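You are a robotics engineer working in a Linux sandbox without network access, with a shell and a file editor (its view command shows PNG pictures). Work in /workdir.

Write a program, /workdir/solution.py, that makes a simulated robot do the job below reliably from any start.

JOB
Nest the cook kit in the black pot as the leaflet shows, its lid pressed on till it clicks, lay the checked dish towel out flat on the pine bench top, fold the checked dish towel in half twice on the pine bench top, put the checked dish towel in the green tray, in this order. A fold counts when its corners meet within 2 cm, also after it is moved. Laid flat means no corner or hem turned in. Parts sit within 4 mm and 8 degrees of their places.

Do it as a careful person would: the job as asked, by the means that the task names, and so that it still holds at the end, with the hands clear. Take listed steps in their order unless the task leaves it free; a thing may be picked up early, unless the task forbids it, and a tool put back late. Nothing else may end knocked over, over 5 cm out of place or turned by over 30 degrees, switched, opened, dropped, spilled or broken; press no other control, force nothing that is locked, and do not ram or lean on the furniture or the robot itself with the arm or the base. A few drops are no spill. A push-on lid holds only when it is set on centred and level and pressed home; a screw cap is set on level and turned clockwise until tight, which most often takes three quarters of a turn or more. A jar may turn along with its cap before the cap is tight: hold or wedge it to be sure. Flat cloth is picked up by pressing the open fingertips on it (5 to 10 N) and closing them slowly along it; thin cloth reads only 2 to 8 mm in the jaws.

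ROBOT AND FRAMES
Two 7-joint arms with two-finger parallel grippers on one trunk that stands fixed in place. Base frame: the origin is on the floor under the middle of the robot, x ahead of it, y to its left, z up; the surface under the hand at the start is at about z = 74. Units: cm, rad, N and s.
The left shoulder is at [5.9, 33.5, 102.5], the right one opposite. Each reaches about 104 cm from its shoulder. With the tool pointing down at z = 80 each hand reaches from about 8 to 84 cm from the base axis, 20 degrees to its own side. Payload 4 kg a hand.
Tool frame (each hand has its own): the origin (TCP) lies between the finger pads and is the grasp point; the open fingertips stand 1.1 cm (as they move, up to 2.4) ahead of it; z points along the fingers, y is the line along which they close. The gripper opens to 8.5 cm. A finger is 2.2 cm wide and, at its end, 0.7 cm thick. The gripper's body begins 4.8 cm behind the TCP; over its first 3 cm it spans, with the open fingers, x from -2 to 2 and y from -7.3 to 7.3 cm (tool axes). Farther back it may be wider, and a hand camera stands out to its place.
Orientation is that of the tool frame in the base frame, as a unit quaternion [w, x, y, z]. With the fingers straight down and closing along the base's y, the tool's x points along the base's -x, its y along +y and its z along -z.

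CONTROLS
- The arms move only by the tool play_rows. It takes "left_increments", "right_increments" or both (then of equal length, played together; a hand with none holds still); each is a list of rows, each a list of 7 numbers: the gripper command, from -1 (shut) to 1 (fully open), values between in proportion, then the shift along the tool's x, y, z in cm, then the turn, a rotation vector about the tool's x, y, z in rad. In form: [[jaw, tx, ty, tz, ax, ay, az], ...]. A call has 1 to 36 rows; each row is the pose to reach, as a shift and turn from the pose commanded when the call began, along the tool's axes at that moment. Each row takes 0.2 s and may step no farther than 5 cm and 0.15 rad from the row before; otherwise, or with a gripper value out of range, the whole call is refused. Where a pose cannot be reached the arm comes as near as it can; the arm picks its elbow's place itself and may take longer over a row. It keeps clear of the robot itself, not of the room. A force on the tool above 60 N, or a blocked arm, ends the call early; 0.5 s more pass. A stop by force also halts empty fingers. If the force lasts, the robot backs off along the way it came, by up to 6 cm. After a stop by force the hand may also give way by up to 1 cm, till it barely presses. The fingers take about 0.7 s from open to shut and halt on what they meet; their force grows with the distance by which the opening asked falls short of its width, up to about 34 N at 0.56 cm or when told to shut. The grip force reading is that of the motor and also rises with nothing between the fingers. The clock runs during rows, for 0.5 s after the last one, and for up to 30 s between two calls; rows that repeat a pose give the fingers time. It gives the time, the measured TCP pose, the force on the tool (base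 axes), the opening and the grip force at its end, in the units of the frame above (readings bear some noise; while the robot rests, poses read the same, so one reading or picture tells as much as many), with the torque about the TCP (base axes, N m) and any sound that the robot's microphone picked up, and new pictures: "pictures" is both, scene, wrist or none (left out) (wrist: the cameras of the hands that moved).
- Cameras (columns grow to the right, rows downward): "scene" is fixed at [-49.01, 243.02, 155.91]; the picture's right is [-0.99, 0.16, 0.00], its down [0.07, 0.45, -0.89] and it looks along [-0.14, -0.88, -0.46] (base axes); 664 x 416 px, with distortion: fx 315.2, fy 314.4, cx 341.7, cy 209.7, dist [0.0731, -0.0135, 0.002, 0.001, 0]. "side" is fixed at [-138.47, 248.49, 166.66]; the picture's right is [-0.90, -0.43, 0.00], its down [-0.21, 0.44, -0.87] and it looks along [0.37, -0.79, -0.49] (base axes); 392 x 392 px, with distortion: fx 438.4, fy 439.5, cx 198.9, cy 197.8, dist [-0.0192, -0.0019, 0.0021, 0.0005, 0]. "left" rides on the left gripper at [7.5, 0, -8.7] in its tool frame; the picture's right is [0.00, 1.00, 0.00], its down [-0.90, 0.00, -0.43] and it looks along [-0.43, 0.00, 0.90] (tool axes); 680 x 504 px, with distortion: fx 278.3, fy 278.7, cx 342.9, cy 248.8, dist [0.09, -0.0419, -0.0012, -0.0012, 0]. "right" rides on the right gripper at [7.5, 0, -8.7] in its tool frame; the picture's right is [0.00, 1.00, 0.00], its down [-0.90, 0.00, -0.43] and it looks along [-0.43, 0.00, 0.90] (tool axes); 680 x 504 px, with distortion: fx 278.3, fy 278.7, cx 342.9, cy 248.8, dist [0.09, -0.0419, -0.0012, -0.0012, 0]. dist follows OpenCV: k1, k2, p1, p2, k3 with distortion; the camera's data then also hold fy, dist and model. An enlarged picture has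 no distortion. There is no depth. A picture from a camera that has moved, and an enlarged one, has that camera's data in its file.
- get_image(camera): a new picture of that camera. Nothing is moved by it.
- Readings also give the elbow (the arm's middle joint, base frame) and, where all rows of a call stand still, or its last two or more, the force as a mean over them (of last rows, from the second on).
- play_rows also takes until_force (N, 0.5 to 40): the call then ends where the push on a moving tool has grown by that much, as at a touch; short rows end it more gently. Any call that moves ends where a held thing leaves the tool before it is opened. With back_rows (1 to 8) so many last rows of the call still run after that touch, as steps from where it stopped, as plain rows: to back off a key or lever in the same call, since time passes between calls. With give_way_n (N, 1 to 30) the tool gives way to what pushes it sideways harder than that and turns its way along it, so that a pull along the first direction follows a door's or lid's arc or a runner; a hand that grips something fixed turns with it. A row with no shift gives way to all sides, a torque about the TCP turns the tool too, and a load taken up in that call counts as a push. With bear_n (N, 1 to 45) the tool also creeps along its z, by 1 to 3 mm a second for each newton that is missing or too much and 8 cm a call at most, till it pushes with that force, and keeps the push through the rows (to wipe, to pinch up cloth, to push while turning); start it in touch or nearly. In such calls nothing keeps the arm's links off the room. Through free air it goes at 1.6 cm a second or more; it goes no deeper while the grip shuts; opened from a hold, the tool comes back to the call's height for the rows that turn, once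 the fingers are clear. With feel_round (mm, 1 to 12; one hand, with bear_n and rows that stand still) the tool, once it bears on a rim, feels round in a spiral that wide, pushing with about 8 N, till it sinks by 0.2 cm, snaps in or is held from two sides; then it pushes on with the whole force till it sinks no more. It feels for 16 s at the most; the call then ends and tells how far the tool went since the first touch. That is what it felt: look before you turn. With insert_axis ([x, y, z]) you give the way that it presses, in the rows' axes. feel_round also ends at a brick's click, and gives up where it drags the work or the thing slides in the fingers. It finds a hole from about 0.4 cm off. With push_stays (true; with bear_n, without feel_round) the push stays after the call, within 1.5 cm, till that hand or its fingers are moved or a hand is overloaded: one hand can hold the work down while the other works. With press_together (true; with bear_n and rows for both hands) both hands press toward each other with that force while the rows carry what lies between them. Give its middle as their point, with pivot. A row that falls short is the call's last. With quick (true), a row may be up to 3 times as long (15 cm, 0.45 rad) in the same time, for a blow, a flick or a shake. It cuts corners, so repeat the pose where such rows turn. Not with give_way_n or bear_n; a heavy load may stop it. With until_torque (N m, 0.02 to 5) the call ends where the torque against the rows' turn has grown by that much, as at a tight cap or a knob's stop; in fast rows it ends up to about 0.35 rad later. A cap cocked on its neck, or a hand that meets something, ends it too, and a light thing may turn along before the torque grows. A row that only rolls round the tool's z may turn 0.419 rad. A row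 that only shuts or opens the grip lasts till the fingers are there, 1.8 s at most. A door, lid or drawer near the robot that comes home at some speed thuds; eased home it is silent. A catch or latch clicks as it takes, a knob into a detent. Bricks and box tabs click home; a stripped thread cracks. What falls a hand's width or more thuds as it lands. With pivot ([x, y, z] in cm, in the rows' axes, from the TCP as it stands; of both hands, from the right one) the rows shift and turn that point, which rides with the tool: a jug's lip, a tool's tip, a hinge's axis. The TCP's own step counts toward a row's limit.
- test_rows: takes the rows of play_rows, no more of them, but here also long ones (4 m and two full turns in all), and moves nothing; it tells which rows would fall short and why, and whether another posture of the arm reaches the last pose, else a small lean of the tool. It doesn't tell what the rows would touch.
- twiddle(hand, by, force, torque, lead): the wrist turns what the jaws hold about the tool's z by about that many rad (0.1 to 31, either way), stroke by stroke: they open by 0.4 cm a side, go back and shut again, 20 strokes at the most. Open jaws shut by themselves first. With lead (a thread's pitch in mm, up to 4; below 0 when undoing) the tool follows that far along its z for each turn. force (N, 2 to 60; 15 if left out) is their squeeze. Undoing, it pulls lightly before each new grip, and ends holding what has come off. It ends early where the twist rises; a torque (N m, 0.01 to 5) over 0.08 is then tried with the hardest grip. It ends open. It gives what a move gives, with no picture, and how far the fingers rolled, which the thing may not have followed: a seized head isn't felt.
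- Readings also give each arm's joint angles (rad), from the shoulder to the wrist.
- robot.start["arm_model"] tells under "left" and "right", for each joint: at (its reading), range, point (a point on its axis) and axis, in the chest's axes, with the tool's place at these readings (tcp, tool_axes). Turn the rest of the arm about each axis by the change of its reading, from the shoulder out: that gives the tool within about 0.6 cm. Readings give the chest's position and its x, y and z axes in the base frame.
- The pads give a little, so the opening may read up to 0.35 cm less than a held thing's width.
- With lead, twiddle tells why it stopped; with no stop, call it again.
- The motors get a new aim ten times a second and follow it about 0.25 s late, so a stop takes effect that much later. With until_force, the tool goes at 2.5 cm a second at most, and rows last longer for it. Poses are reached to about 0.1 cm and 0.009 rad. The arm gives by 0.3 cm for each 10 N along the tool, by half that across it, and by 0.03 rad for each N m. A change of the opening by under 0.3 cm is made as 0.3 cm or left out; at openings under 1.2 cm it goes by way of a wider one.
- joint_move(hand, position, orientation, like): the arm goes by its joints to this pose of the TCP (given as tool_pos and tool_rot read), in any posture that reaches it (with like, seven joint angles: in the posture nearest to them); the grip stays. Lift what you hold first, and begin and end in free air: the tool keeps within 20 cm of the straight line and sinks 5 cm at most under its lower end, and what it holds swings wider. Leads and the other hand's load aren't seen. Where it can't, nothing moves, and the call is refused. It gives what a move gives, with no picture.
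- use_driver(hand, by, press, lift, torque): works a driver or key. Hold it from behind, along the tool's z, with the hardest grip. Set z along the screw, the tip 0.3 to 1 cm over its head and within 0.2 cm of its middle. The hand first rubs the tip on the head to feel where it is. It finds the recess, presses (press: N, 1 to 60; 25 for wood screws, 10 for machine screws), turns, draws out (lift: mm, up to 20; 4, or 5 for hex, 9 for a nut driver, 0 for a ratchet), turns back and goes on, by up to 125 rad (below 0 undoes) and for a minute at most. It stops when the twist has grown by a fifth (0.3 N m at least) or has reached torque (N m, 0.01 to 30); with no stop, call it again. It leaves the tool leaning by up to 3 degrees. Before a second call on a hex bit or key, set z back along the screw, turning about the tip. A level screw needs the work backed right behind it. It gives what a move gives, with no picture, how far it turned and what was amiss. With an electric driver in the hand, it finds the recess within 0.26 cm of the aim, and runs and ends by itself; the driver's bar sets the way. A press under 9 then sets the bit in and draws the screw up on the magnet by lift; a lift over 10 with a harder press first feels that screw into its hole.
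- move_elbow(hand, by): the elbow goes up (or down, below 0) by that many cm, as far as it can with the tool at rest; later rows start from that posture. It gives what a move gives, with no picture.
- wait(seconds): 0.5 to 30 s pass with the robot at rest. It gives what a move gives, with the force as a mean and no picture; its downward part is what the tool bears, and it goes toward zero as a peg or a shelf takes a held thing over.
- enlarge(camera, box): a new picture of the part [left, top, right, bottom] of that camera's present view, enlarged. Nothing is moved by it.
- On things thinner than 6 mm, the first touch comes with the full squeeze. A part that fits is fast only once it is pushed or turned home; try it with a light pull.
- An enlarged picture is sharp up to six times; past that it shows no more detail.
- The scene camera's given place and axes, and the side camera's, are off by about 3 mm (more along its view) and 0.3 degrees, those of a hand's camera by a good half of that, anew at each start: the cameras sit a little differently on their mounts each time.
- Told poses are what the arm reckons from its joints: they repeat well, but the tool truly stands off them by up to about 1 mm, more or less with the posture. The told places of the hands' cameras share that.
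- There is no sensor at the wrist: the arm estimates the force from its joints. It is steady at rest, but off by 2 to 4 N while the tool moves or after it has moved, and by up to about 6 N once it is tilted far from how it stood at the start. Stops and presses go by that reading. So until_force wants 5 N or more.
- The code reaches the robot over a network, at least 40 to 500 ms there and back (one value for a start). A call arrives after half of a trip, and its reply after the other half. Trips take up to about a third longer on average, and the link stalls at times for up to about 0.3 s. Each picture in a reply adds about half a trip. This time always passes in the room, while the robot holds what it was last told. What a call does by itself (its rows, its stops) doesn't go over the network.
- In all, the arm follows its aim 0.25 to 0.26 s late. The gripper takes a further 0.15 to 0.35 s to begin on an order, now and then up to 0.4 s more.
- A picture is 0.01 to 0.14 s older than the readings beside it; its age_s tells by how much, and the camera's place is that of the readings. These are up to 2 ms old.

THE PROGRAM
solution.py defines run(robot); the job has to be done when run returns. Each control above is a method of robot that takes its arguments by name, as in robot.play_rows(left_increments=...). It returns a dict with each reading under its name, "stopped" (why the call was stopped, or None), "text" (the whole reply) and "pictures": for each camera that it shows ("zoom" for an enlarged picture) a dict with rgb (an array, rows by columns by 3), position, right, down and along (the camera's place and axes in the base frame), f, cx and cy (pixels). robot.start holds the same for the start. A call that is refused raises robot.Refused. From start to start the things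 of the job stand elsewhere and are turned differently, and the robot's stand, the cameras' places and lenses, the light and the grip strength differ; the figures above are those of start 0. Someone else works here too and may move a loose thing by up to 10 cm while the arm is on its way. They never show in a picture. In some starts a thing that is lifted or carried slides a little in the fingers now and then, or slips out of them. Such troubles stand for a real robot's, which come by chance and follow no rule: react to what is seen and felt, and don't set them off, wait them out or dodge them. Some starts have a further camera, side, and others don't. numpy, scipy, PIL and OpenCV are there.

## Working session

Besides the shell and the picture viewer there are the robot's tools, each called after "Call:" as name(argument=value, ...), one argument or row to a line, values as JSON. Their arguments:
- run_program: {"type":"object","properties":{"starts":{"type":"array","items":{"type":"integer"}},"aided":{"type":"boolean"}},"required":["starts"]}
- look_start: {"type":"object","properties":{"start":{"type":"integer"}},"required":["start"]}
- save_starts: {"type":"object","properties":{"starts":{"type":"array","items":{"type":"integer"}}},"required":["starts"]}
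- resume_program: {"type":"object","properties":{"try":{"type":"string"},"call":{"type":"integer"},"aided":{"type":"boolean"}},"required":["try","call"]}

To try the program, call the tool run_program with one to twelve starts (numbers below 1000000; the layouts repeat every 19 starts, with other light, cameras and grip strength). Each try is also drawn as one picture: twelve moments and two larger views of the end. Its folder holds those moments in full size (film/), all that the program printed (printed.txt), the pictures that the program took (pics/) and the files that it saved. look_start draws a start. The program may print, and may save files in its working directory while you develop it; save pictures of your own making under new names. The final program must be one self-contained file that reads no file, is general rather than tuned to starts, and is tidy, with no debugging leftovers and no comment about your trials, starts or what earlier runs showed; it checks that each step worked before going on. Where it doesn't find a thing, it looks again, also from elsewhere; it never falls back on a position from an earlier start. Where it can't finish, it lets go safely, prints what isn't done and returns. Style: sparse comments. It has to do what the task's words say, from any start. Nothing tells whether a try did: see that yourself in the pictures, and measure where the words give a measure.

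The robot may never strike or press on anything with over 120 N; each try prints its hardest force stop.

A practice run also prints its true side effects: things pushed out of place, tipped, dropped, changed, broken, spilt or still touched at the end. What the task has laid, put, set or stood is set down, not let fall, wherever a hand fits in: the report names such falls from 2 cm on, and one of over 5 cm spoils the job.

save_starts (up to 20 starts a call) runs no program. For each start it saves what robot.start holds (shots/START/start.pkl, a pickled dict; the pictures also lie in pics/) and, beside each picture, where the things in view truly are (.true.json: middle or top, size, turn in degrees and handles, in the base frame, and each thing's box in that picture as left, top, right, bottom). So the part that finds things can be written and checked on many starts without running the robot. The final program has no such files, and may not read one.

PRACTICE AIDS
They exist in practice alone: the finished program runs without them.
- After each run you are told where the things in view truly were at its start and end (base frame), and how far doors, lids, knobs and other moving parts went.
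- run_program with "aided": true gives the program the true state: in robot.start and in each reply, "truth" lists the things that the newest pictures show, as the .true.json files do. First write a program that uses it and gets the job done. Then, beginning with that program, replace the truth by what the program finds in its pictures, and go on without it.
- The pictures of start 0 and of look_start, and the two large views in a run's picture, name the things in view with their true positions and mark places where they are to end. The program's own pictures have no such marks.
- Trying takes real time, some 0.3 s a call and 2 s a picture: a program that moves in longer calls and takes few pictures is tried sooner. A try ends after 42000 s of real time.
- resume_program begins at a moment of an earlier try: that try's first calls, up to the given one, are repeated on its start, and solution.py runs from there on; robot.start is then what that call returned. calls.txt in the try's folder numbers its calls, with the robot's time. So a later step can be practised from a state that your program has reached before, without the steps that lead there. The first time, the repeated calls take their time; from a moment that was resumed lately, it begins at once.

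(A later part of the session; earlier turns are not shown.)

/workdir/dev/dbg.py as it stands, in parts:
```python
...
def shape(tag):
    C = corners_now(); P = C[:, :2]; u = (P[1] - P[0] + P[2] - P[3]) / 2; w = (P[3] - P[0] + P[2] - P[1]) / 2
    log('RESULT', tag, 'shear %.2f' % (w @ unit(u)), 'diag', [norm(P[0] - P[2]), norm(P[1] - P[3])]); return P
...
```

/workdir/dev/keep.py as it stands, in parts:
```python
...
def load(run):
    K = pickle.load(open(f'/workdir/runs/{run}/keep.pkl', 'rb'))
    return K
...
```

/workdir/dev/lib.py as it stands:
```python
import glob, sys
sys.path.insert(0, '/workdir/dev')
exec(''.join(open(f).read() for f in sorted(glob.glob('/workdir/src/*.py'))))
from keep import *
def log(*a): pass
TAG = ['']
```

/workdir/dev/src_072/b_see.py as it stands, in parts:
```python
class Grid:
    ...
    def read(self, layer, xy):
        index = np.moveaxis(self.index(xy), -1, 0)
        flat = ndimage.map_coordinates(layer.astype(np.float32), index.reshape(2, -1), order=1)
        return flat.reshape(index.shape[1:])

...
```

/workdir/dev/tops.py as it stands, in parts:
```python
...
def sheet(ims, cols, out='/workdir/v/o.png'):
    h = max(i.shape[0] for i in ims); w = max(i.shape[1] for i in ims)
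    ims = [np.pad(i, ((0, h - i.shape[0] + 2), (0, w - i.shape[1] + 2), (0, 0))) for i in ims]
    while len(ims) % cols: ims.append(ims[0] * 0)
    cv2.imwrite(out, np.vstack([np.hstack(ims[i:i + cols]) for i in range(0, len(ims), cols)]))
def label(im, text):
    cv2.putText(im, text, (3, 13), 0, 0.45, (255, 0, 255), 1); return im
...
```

```bash
cd /workdir && cat > dev/tagsheet.py <<'EOF'
"""tagsheet.py RUNPREFIX starts tag:occurrence,... width cols [crop l t r b]"""
exec(open('/workdir/dev/tops.py').read().split("if __name__")[0])
A = sys.argv; ims = []; w = int(A[4]); crop = list(map(float, A[6:10])) or [0, 0, 1, 1]
for n in A[2].split(','):
    K = load(A[1] + '_start' + n)
    for spec in A[3].split(','):
        tag, k = spec.split(':'); I = [i for i, e in enumerate(K) if e['tag'] == tag and e['pictures']]
        try: i = I[int(k)]
        except IndexError: ims.append(np.zeros((10, 10, 3), np.uint8)); continue
        im = bgr(pic(K[i])); h, ww = im.shape[:2]; im = im[int(crop[1] * h):int(crop[3] * h), int(crop[0] * ww):int(crop[2] * ww)]
        ims.append(label(cv2.resize(im, (w, im.shape[0] * w // im.shape[1]), interpolation=cv2.INTER_AREA), f'{n} {i} {tag}'))
sheet(ims, int(A[5]))
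EOF
python dev/tagsheet.py 104 126,129,132,134,135,124 halved:-1,rest:-1,stack:1,stack:-1 400 4
```

```text
(no output)
```

View /workdir/v/o.png

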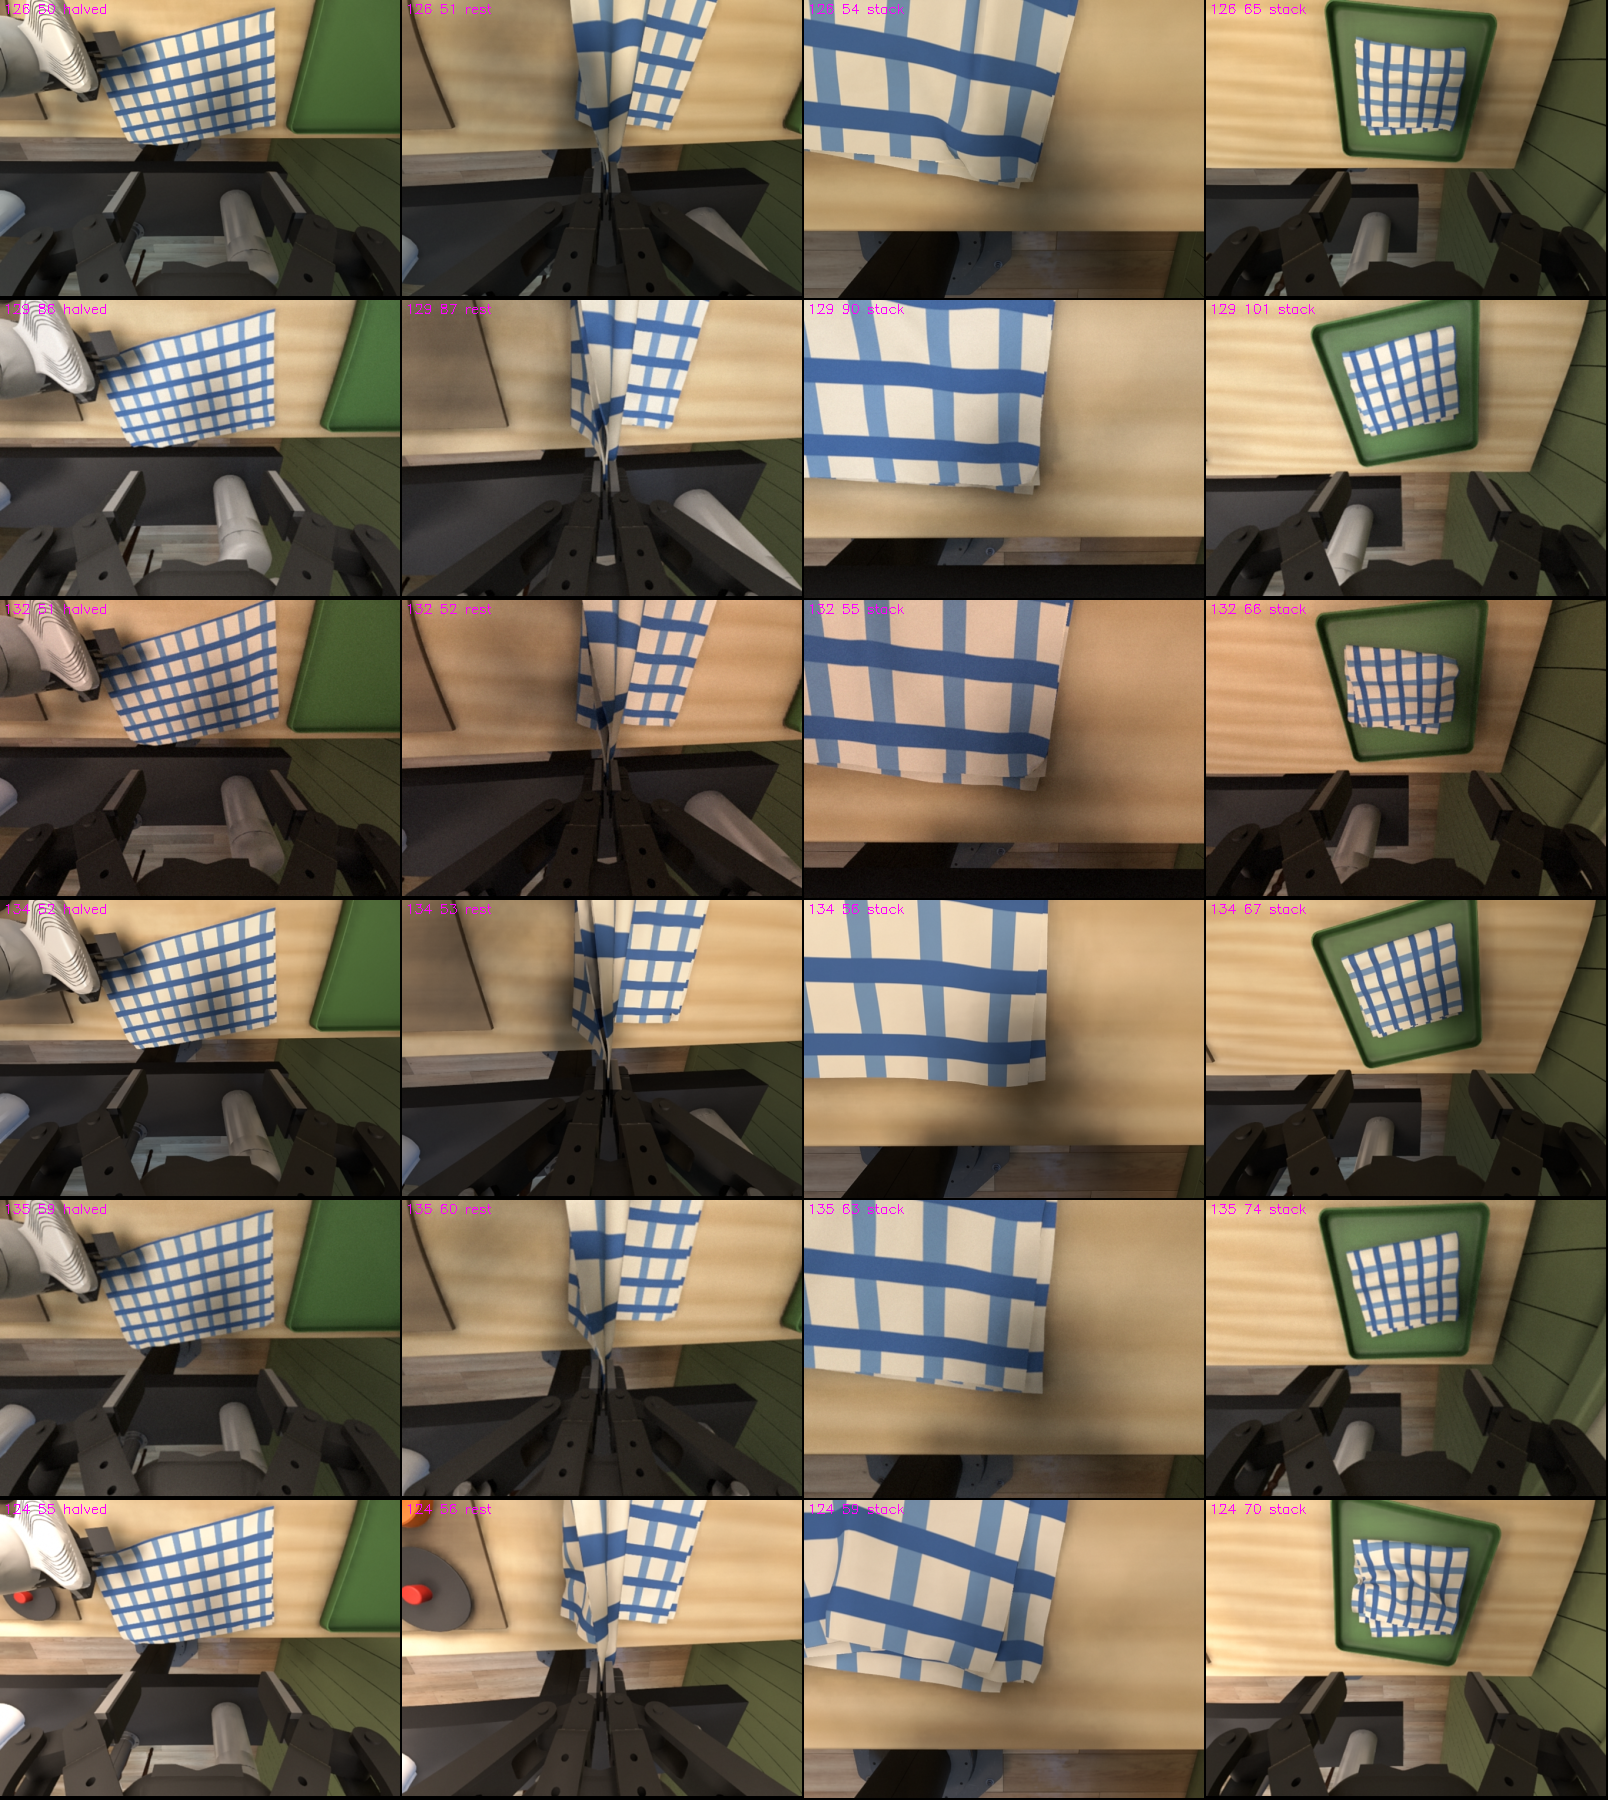

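```bash
cd /workdir && grep -h "!!" runs/104_start133/log.txt | tail -5 | cut -c1-220; python - <<'EOF'
import pickle, numpy as np
for n in (126,129,132,133,134):
    K = pickle.load(open(f'runs/104_start{n}/keep.pkl','rb'))
    for i,e in enumerate(K):
        if e['tag'] in ('halved',) :
            l=e['last']; C=[t for t in e['truth'] if t['name']=='checked dish towel'][0]['own_corners']
            print(n,i,e['tag'],np.round(l['left_tool_pos'],1),l['left_joint angles'],l['left_elbow'], l['right_joint angles'], C); break
EOF
sed -n 1,60p runs/104_start131/log.txt | cut -c1-200
```

```text
[567 1218s p82]    !! right hand out of reach, approached as far as the arm can: row 7 (row 7: the arm would meet the robot's body; short by 0.5 cm and 0.0 rad)
[570 1224s p82]    !! right hand out of reach, approached as far as the arm can: row 6 (row 6: the arm would meet the robot's body; short by 0.8 cm and 0.0 rad)
[571 1225s p82]    !! right hand out of reach, approached as far as the arm can: row 1 (row 1: the arm would meet the robot's body; short by 0.4 cm and 0.017 rad)
[573 1229s p82]    !! right hand out of reach, approached as far as the arm can: row 6 (row 6: the arm would meet the robot's body; short by 0.9 cm and 0.0 rad)
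[574 1230s p82]    !! right hand out of reach, approached as far as the arm can: row 1 (row 1: the arm would meet the robot's body; short by 0.4 cm and 0.0 rad)
126 50 halved [43.1 -3.3 77.2] [0.756, 0.815, -0.033, 1.585, 0.045, 0.74, 0.576] [28.71, 12.38, 131.3] [-0.073, 0.03, -0.408, 1.88, 0.012, 1.23, -0.339] [[30.1, -40.1, 74.5], [24.2, -5.5, 72.1], [24.2, -5.4, 71.7], [30.7, -40.2, 74.1]]
129 86 halved [38.  -5.2 77.3] [0.674, 0.812, -0.318, 1.66, 0.349, 0.719, 0.206] [30.12, 14.5, 131.59] [0.78, -0.134, 0.41, 2.016, 0.056, 1.248, -0.393] [[25.0, -42.3, 74.2], [18.7, -7.9, 72.7], [19.0, -7.2, 72.2], [25.1, -42.0, 74.1]]
132 51 halved [38.3 -3.2 77.2] [0.857, 0.763, 0.021, 1.714, -0.01, 0.663, 0.524] [25.4, 11.41, 132.91] [-0.15, -0.084, -0.496, 1.972, -0.037, 1.243, -0.328] [[27.1, -40.4, 74.3], [19.5, -6.9, 72.6], [20.0, -6.4, 71.7], [27.1, -40.4, 74.1]]
133 82 halved [37.8 -5.3 77.2] [0.778, 0.792, -0.159, 1.663, 0.182, 0.698, 0.347] [27.68, 12.41, 132.1] [-0.424, -0.129, -0.646, 1.991, -0.073, 1.255, -0.192] [[19.4, -8.5, 71.6], [27.0, -42.8, 74.1], [26.9, -42.7, 74.4], [19.0, -8.9, 72.2]]
134 52 halved [43.6 -3.1 77.3] [0.597, 0.843, -0.284, 1.569, 0.312, 0.771, 0.372] [32.22, 15.91, 130.59] [0.073, 0.042, -0.267, 1.866, 0.016, 1.234, -0.353] [[23.8, -5.4, 73.1], [32.0, -38.1, 75.2], [30.9, -40.3, 74.1], [24.0, -5.7, 72.9]]
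[12 34s p5] locate windscreen ring [0.01, -0.08] 0.70 74.90 0.95
[15 38s p6]   hover [-0.2, 0.19] 0.69 true [-0.01, 0.08] yaw 2.47 [0.0, 0.0]
[20 44s p7]   holds [-0.18, 0.18] 0.42 true [-0.06, 0.06] 0.22
[22 46s p8]   pot [-0.08, 0.08] 0.65 true [-0.08, 0.13]
[24 48s p9]   holds [-0.21, 0.13] 0.48 true [-0.05, 0.02] 0.25
[27 57s p9]   lowered 0.26
[31 62s p10]   inspect pot [0.06, -0.13] part [-0.08, 0.06] 0.77 true [-0.1, 0.0] 0.00 dish [0.0, 0.0] [-21.5, 12.6]
[33 64s p11] locate brass dish [0.05, -0.11] 0.68 74.90 0.93
[36 70s p12]   hover [-0.19, 0.82] 0.19 true [3.05, 2.61] yaw 2.96 [0.0, 0.0]
[39 73s p13] locate brass dish [-1.11, -0.59] 0.23 74.90 0.16
[43 80s p15] locate brass dish [0.05, -0.1] 0.65 74.90 0.92
[46 86s p16]   hover [-0.14, 0.07] 0.56 true [-0.05, 0.1] yaw 2.65 [0.0, 0.0]
[51 92s p17]   holds [-0.25, 0.21] 0.51 true [-0.13, 0.06] 0.12
[53 94s p18]   pot [-0.1, -0.07] 0.37 true [-0.26, -1.04]
[55 96s p19]   holds [-0.44, -0.19] 0.49 true [-0.05, 0.08] 0.09
[56 98s p19]   lowered 7.19
[71 124s p25] RESULT kit FAILED the pot is not found
[73 127s p26] bench 26.75 -27.65 0.90 0.17 pot says [-3.58, -11.7]
[75 135s p26]    !! stopped in row 15 (right hand): the arm was blocked (hand on something outside); the commanded pose is now the measured one
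[76 135s p27]   tray [44.5, -40.8] [29.2, 28.6] 0.00 true [44.6, -40.5, 74.4] -91.00
[78 138s p28]   tray [44.58, -40.58] [28.7, 28.67] -0.87 true [44.6, -40.5, 74.4] -91.00
[81 145s p28]   rim 0.28 36.70
[82 149s p28]    !! stopped in row 17 (right hand): the force on the tool passed its limit at 65 N (the readings are from after the stop); the commanded pose is now the measured one
[85 155s p28]    !! stopped in row 13 (right hand): the arm was blocked (hand on something outside); the commanded pose is now the measured one
[86 155s p29]   tray [43.8, -60.4] [30.8, 28.8] 0.00 true [44.0, -59.1, 74.4] -90.00
[88 157s p30]   tray [43.9, -61.8] [29.0, 33.6] 0.00 true [44.0, -59.1, 74.4] -90.00
[90 158s p31]   tray [43.9, -61.5] [33.0, 29.0] 0.00 true [44.0, -59.1, 74.4] -90.00
[91 160s p31]    !! stopped in row 3 (right hand): the arm was blocked (hand on something outside); the commanded pose is now the measured one
[92 160s p32]   tray [44.0, -59.9] [29.8, 28.8] 0.00 true [44.0, -59.1, 74.4] -90.00
[94 162s p33]   tray [43.9, -61.8] [33.6, 29.0] 0.00 true [44.0, -59.1, 74.4] -90.00
[96 164s p34]   tray [43.6, -65.0] [40.4, 29.6] 0.00 true [44.0, -59.1, 74.4] -90.00
[98 166s p35]   tray [43.9, -60.6] [31.2, 29.0] 0.00 true [44.0, -59.1, 74.4] -90.00
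[98 166s p35] Traceback (most recent call last):
  File "solution.py", line 1747, in run
    body(SPY[0])
    ~~~~^^^^^^^^
  File "solution.py", line 1853, in body
    b.survey(); Towel(a, b).run()
                ~~~~~~~~~~~~~~~^^
  File "solution.py", line 1671, in run
    self.bench.bring_tray(LANE)
    ~~~~~~~~~~~~~~~~~~~~~^^^^^^
  File "solution.py", line 1218, in bring_tray
    self.slide_tray(Tray(self.place(TRAY_SIDE / 2 + 2.5, right + TRAY_SIDE / 2), 0.0))
    ~~~~~~~~~~~~~~~^^^^^^^^^^^^^^^^^^^^^^^^^^^^^^^^^^^^^^^^^^^^^^^^^^^^^^^^^^^^^^^^^^^
  File "solution.py", line 1197, in slide_tray
    self.tray = tray = self.locate_tray(self.tray.centre)
                       ~~~~~~~~~~~~~~~~^^^^^^^^^^^^^^^^^^
  File "solution.py", line 1185, in locate_tray
    raise Failed('the tray is not found')
<run_path>.Failed: the tray is not found
```

View /workdir/runs/104_start131/film.png

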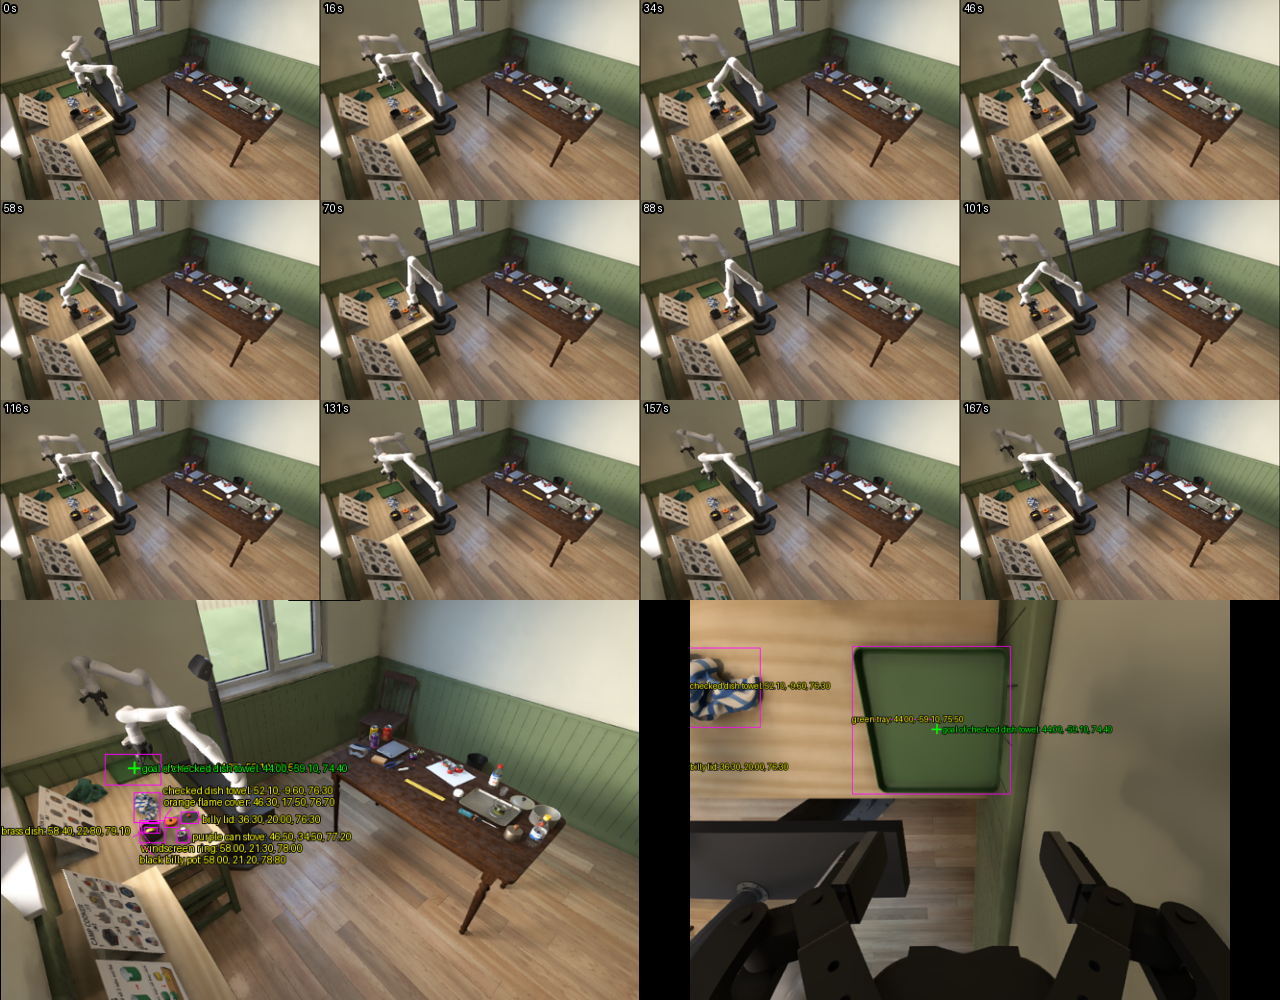

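```bash
cd /workdir && cat src/c_kit.py
```

```text
# ---------------------------------------------------------------- the cook kit

BOARD = BENCH + 0.9

# A mark is a ring (height, outer and inner radius) whose tint must pass from `low` to `high`.
Mark = namedtuple('Mark', 'z outer inner tint low high')
# A grip: depth of the fingertips under the top, then the openings to enter, to hold and as held.
Grip = namedtuple('Grip', 'depth entry hold width')
Part = namedtuple('Part', 'name height radius rim_z rim_radius bright seat grip marks')

POT = Part('pot', 7.8, 5.0, 7.8, 5.0, False, 0.0, None,
           [Mark(7.8, 4.9, 4.2, LIGHT, -0.6, -1.0), Mark(7.8, 4.9, 4.2, BLUE, -0.02, 0.08)])
RING = Part('windscreen ring', 5.6, 4.65, 5.6, 4.57, True, 0.3, Grip(1.65, 5.4, 6.9, 6.4),
            [Mark(5.6, 4.7, 4.45, LIGHT, -1.15, -0.8), Mark(5.6, 3.8, -1, BLUE, 0.16, 0.08),
             Mark(5.6, 3.8, -1, BLUE, -0.25, -0.12), Mark(5.6, 3.8, -1, RED, 0.2, 0.1)])
DISH = Part('brass dish', 2.0, 3.85, 2.0, 3.8, False, 0.3, Grip(0.45, 4.6, 6.1, 5.7),
            [Mark(2.0, 3.3, -1, BLUE, 0.02, -0.15), Mark(2.0, 3.3, -1, RED, 0.3, 0.2)])
STOVE = Part('can stove', 4.5, 2.9, 4.5, 2.35, False, 0.5, Grip(0.55, 5.8, 4.4, 4.75),
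             [Mark(4.5, 2.0, -1, RED, 0.1, 0.0), Mark(4.5, 2.0, -1, BLUE, 0.0, 0.08),
              Mark(3.9, 2.85, 2.55, LIGHT, -0.35, -0.6), Mark(3.9, 2.85, 2.55, BLUE, 0.06, 0.16),
              Mark(3.9, 2.85, 2.55, RED, -0.12, -0.03)])
COVER = Part('flame cover', 3.6, 3.25, 2.0, 3.2, False, 3.0, Grip(1.3, 3.0, 0.0, 1.37),
             [Mark(2.0, 2.9, 1.5, RED, 0.1, 0.2), Mark(2.0, 2.9, 1.5, BLUE, 0.15, 0.05)])
MEASURE = Part('fuel measure', 1.6, 1.4, 1.6, 1.4, False, 5.2, Grip(1.0, 4.2, 2.4, 2.77),
               [Mark(1.6, 1.1, -1, LIGHT, -0.5, -0.1), Mark(1.6, 1.1, -1, RED, 0.12, 0.02),
                Mark(1.6, 1.1, -1, BLUE, -0.02, 0.08), Mark(1.6, 2.6, 2.0, BLUE, 0.2, 0.1)])
LID = Part('lid', 2.8, 5.2, 0.9, 5.2, False, 7.1, Grip(1.5, 4.0, 0.0, 2.15),
           [Mark(2.8, 0.8, -1, RED, 0.3, 0.55), Mark(0.9, 4.6, 2.5, BLUE, 0.0, 0.1)])
NESTING = (RING, DISH, STOVE, COVER, MEASURE, LID)


def likeness(view, pine, grid, part, foot):
    """For each cell, how well the picture shows this part standing there at height `foot`."""
    points = grid.points(foot + part.rim_z)
    colours, seen = view.sample(points)
    score = np.maximum(circle_evidence(grid, colours, seen, part.rim_radius), 0)
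    for mark in part.marks:
        layer = tints(view.sample(grid.points(foot + mark.z))[0], pine)[..., mark.tint]
        score *= ramp(grid.ring_mean(layer, mark.outer, mark.inner), mark.low, mark.high)
    return score


def shows(view, part, place, foot):
    """The best place for the part within 2 cm of this one, and its likeness there."""
    grid = Grid(place - 9, place + 9, 0.1)
    return grid.peak(likeness(view, pine_colour(view), grid, part, foot) * (grid.distance(place) < 2))


def find_parts(view, parts, known=()):
    """Where the picture shows these parts, by name; `known` holds (place, radius) of other things."""
    grid = Grid((20, -14), (82, 58), 0.14)
    pine = pine_colour(view)
    scores = {part.name: likeness(view, pine, grid, part, BOARD) for part in parts}
    taken, found, left = list(known), {}, list(parts)
    while left:
        for part in left:
            for place, radius in taken:
                scores[part.name][grid.distance(place) < radius + part.radius - 1.0] = 0
        part = max(left, key=lambda p: scores[p.name].max())
        place, score = grid.peak(scores[part.name])
        if score < 0.3:
            break
        found[part.name] = place
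        taken = [(place, part.radius)]
        left.remove(part)
    return found


def hand_outline(gap):
    """Points on the outside of the fingers, body and camera, in the tool's axes."""
    tip = tip_ahead(gap)
    rings = [(1.1, gap / 2 + 0.7, tip), (1.1, gap / 2 + 1.4, tip - 1.2), (1.5, gap / 2 + 3.1, tip - 4.2), (2.0, 7.3, -4.8)]
    fingers = [(x * i, y * j, z) for x, y, z in rings for i in (-1, 1) for j in (-1, -0.7, 0.7, 1)]
    camera = [(x, y, -6.0) for x in (4.0, 7.0, 10.0) for y in (-2.5, 0.0, 2.5)]
    return np.array(fingers + camera)


def clearance(pose, obstacles):
    """Least distance from the hand to upright cylinders given as (place, radius, top)."""
    points = pose.p + hand_outline(pose.gap) @ pose.matrix.T
    room = 9.0
    for place, radius, top in obstacles:
        beside = np.linalg.norm(points[:, :2] - place, axis=1) - radius
        room = min(room, np.maximum(beside, points[:, 2] - top).min())
    return room


def swung(pose, yaw):
    """The pose turned about the vertical, lean and all."""
    turn = yaw - pose.yaw
    return pose.but(yaw=yaw, lean=np.cos(turn) * np.asarray(pose.lean) + np.sin(turn) * across(pose.lean))


class Kit:
    """Nests the cook kit with the left hand."""

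    hand = 'left'
    CLEAR = 91.0
    CARRY = BOARD + POT.height + 1.3
    VIEW = 20.0
    LOOKOUTS = [((56, 24), 126, 0.0), ((52, 12), 120, -0.4), ((64, 34), 122, 0.3), ((44, 18), 120, 1.2),
                ((50, 36), 120, -1.4), ((60, 4), 124, 0.0)]

    def __init__(self, arms):
        self.arms = arms
        self.places = {}
        self.dish_offset = np.zeros(2)

    @property
    def pot(self):
        return self.places[POT.name]

    def survey(self, wanted, loose):
        """Look over the bench from one place after another until the wanted part is found."""
        for xy, height, turn in self.LOOKOUTS:
            self.arms.travel(self.hand, camera_pose(self.hand, xy, height, np.pi + turn), self.CLEAR + 5)
            found = find_parts(self.arms.look(self.hand), [POT, *loose])
            self.places.update(found)
            if wanted.name in found:
                return True
        return False

    def view_from_above(self, part, place, foot, yaw, gap=OPEN):
        camera = place - heading(yaw) * 0.3 * part.radius
        self.arms.travel(self.hand, camera_pose(self.hand, camera, foot + part.rim_z + self.VIEW, yaw, gap), self.CLEAR)
        return self.arms.look(self.hand)

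    @staticmethod
    def rim(view, part, place, foot, reach=0.5, spread=0.0):
        z = foot + part.rim_z
        return fit_circle(view, place, z, part.rim_radius, reach, spread, part.bright and view.origin[2] > z + 16)

    def calibrate(self):
        """Find the camera's mounting error from two opposite views of the pot."""
        for _ in range(4):
            fits = []
            for turn in (-np.pi / 2, np.pi / 2):
                view = self.view_from_above(POT, self.pot, BOARD, easy_yaw(self.hand, self.pot) + turn)
                fits.append(self.rim(view, POT, self.pot, BOARD, 0.9, 0.16))
            if min(fit.support for fit in fits) > 0.5 and norm(fits[0].centre - fits[1].centre) < 1.6:
                middle = (fits[0].centre + fits[1].centre) / 2
                rise = self.VIEW * (POT.radius / np.mean([fit.radius for fit in fits]) - 1)
                self.arms.mount[self.hand] += self.arms.matrix(self.hand).T @ at(middle - fits[1].centre, rise)
                self.places[POT.name] = middle
                return
            self.survey(POT, NESTING)
        raise Failed('the pot is not found')

    def grip_pose(self, part, place, foot, loose):
        """The grip that keeps farthest from the other parts and leaves the camera a free view."""
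        obstacles = [(self.places[other.name], other.radius, BOARD + other.height) for other in (POT, *loose)
                     if other is not part and other.name in self.places and norm(self.places[other.name] - place) > 1]
        z = foot + part.height - part.grip.depth + tip_ahead(part.grip.width)

        def merit(pose):
            sight = [place - heading(pose.yaw) * step for step in (3, 5, 7)]
            hidden = any(norm(point - spot) < radius + 1 and top > foot + part.rim_z + 2
                         for point in sight for spot, radius, top in obstacles)
            strain = max(twist(self.hand, xy, pose.yaw) for xy in (place, self.pot))
            crosswise = abs(np.dot(pose.lean, across(heading(pose.yaw))))
            return min(clearance(pose, obstacles), 1.5) - 0.5 * hidden - 0.1 * strain - 9 * (strain > 2.3) - 30 * crosswise

        yaws = easy_yaw(self.hand, place) + np.arange(-22, 23) * 0.1
        return max((within_reach(self.hand, Pose(at(place, z), yaw, part.grip.entry)) for yaw in yaws), key=merit)

    def locate(self, part, loose):
        """Place and foot height of a loose part, measured from straight above."""
        for _ in range(4):
            if part.name in self.places:
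                place = self.places[part.name]
                yaw = self.grip_pose(part, place, BOARD, loose).yaw
                view = self.view_from_above(part, place, BOARD, yaw, part.grip.entry)
                place, score = shows(view, part, place, BOARD)
                fit, foot = max(((self.rim(view, part, place, foot), foot) for foot in (BOARD, BENCH)),
                                key=lambda pair: pair[0].support + 0.1 * (pair[1] == BOARD))
                log('locate', part.name, fit.centre - T(part), fit.support, foot, score)
                if fit.support > 0.42 and score > 0.1:
                    self.places[part.name] = fit.centre
                    return fit.centre, foot
            self.places.pop(part.name, None)
            if not self.survey(part, loose):
                break
        return None

    def holds(self, part, drop):
        """Whether the part sits in the fingers as gripped, its foot `drop` under the TCP."""
        if part.grip.hold < part.grip.entry:
            log('  width', self.arms.width(self.hand), self.arms.squeeze(self.hand))
            return abs(self.arms.width(self.hand) - part.grip.width) < 0.3
        tcp = self.arms.pose(self.hand).p
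        fit = self.rim(self.arms.look(self.hand), part, tcp[:2], tcp[2] - drop, 0.7)
        log('  holds', fit.centre - tcp[:2], fit.support, 'true', T(part) - tcp[:2], TZ(part) - tcp[2] + drop)
        return fit.support > 0.35 and norm(fit.centre - tcp[:2]) < 0.7

    def let_go(self, part):
        inside = part.grip.hold > part.grip.entry
        self.arms.jaws([self.hand], [self.arms.width(self.hand) + (-1.0 if inside else 0.7)] * 2)
        here = self.arms.pose(self.hand)
        self.arms.move(self.hand, here.shifted(z=2), here.but(p=at(here.p, self.CLEAR)), step=2.5)

    def lower(self, pose, reserve=0.6):
        """Go down until something is touched; returns how far above the pose the hand stands."""
        self.arms.move(self.hand, pose.shifted(z=-reserve), step=0.5, until_force=5)
        return self.arms.pose(self.hand).p[2] - pose.p[2]

    def take(self, part, place, foot, loose):
        """Grip the part and lift it; returns the grip's pose, or None."""
        arms, hand = self.arms, self.hand
        grip = self.grip_pose(part, place, foot, loose)
        hover = grip.shifted(z=part.grip.depth + 1.2)
        arms.travel(hand, grip.but(p=at(place, max(hover.p[2], 87.5))), self.CLEAR)
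        arms.move(hand, hover, step=1.0, until_force=8)
        fit = self.rim(arms.look(hand), part, place, foot, 0.7)
        log('  hover', fit.centre - place, fit.support, 'true', T(part) - place, 'yaw', grip.yaw, grip.lean)
        if fit.support < 0.35 or norm(fit.centre - place) > 0.7 or self.lower(grip, 0.0) > 0.3:
            arms.move(hand, grip.but(p=at(place, self.CLEAR)))
            return None
        arms.jaws([hand], [part.grip.hold] * 2)
        grip = grip.but(gap=part.grip.hold)
        arms.move(hand, grip.shifted(z=1.0), step=0.5)
        arms.move(hand, grip.shifted(z=self.CARRY - foot), step=2.5)
        return grip

    def set_back(self, part, grip):
        """Return a badly held part to where it was taken, and let go."""
        self.arms.travel(self.hand, grip.shifted(z=4.0), self.arms.pose(self.hand).p[2], step=2.5)
        self.lower(grip)
        self.let_go(part)

    def tilt_in(self, over, drop):
        """Dip one side of the ring into the pot first, so that the pot's rim guides it."""
        way = -heading(over.yaw)

        def dipped(shift, height, tilt):
            foot = at(self.pot + way * shift, BOARD + POT.height + height)
            return over.but(p=foot + drop * at(-way * np.sin(tilt), np.cos(tilt)), lean=np.add(over.lean, way * tilt))

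        self.arms.move(self.hand, dipped(0.35, 1.3, 0.16))
        return self.arms.move(self.hand, dipped(0.35, 0.15, 0.16), dipped(-0.2, 0.15, 0.16), dipped(-0.15, -0.1, 0.08),
                              dipped(-0.1, -0.7, 0.0), dipped(0.0, -1.5, 0.0), step=0.3, until_force=7)

    def centre_dish(self, seated):
        """Push the dish to the middle with the stove that hangs in it."""
        way = -unit(self.dish_offset)
        yaw = wrap(angle_of(way), easy_yaw(self.hand, self.pot), np.pi)
        low = swung(seated, yaw).shifted(z=0.7)
        self.arms.move(self.hand, low.shifted(z=self.CARRY - BOARD - 1.2))
        self.lower(low, 0.0)
        self.arms.move(self.hand, low.shifted(*way * 0.8), low, step=0.2)
        return swung(seated, yaw)

    def press_lid(self, seated):
        """Press the lid home, trying a little to each side if it will not click."""
        for shift in [(0, 0), *(0.17 * heading(angle) for angle in np.arange(6) * np.pi / 3)]:
            aim = seated.shifted(*shift)
            self.arms.move(self.hand, aim.shifted(z=1.3), step=1.0)
            self.arms.sounds.clear()
            high = self.lower(aim)
            log('  lid', high, T(LID) - T(POT), TZ(LID))
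            for force in (22, 34, 45) if high < 0.45 else ():
                self.arms.jaws([self.hand], [seated.gap] * 10, bear_n=force)
                if any('snap' in sound or 'click' in sound for sound in self.arms.sounds):
                    return True
            self.arms.move(self.hand, self.arms.pose(self.hand).shifted(z=1.5), step=0.5)
        return False

    def put_in(self, part, grip, drop):
        """Carry the held part to the pot and seat it; False if it has to be taken anew."""
        arms, hand = self.arms, self.hand
        over = grip.but(p=at(self.pot, self.CARRY + drop))
        if not self.holds(part, drop) or arms.move(hand, over.shifted(*4.5 * heading(over.yaw)), step=2.5):
            return False
        fit = self.rim(arms.look(hand), POT, self.pot, BOARD, 0.7)
        log('  pot', fit.centre - self.pot, fit.support, 'true', T(POT) - self.pot)
        if fit.support < 0.33:
            self.places.pop(POT.name)
            return False
        if arms.move(hand, over, step=1.5) or not self.holds(part, drop):
            return False
        arms.settle(hand, over)
        seated = over.shifted(z=BOARD + part.seat - self.CARRY)
        if part is LID:
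            return self.press_lid(seated)
        if part is RING and self.tilt_in(over, drop):
            arms.move(hand, over)
            return False
        if part is STOVE and norm(self.dish_offset) > 0.2:
            seated = self.centre_dish(seated)
        high = self.lower(seated)
        log('  lowered', high)
        if part is DISH:
            arms.move(hand, arms.pose(hand).shifted(z=0.25))
        elif high > 0.7:
            arms.move(hand, over)
            return False
        return True

    def offset_in_pot(self, view, part):
        foot = BOARD + part.seat
        if part is LID or part in (COVER, MEASURE) and shows(view, part, self.pot, foot)[1] < 0.3:
            return None
        fit = self.rim(view, part, self.pot, foot, min(4.9 - part.radius, 1.6))
        if part in (DISH, STOVE):
            dish = fit_circle(view, self.pot, BOARD + 1.3, 3.7, 0.8, 0.3)
            self.dish_offset = (dish.centre - self.pot) * (dish.support > 0.55)
            fit = dish if part is DISH else fit
        log('  inspect', 'pot', self.pot - T(POT), 'part', fit.centre - self.pot, fit.support, 'true', T(part) - T(POT), TZ(part) - foot, 'dish', self.dish_offset, T(DISH) - T(POT))
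        return fit.centre - self.pot if fit.support > (0.55 if part is DISH else 0.45) else None

    def inspect(self, part, loose):
        """Measure the pot from above; returns the part's offset in it, or None if it is not seen there."""
        for _ in range(3):
            if POT.name in self.places:
                view = self.view_from_above(POT, self.pot, BOARD, easy_yaw(self.hand, self.pot))
                if part is LID and shows(view, LID, self.pot, BOARD + LID.seat)[1] > 0.3:
                    return np.zeros(2)
                pot = self.rim(view, POT, self.pot, BOARD, 0.8)
                if pot.support > 0.45:
                    self.places[POT.name] = pot.centre
                    return self.offset_in_pot(view, part)
            self.survey(POT, loose)
        raise Failed('the pot is not found')

    def nest(self, part, loose):
        source = self.locate(part, loose)
        for _ in range(7):
            if source is None:
                break
            TAG[0] = part.name
            grip = self.take(part, *source, loose)
            placed = grip is not None and self.put_in(part, grip, grip.p[2] - source[1])
            if placed:
                self.let_go(part)
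            elif grip is not None:
                self.set_back(part, grip)
            offset = self.inspect(part, loose) if grip is not None else None
            if offset is None or part is LID and not placed:
                source = self.locate(part, loose)
            elif part is DISH or norm(offset) < 0.27 and (part is not STOVE or norm(self.dish_offset) < 0.27):
                return
            else:
                source = self.pot + offset, BOARD + part.seat
        raise Failed(f'the {part.name} is not nested')

    def run(self):
        if not self.survey(POT, NESTING):
            raise Failed('the pot is not found')
        self.calibrate()
        for index, part in enumerate(NESTING):
            self.nest(part, NESTING[index:])
```

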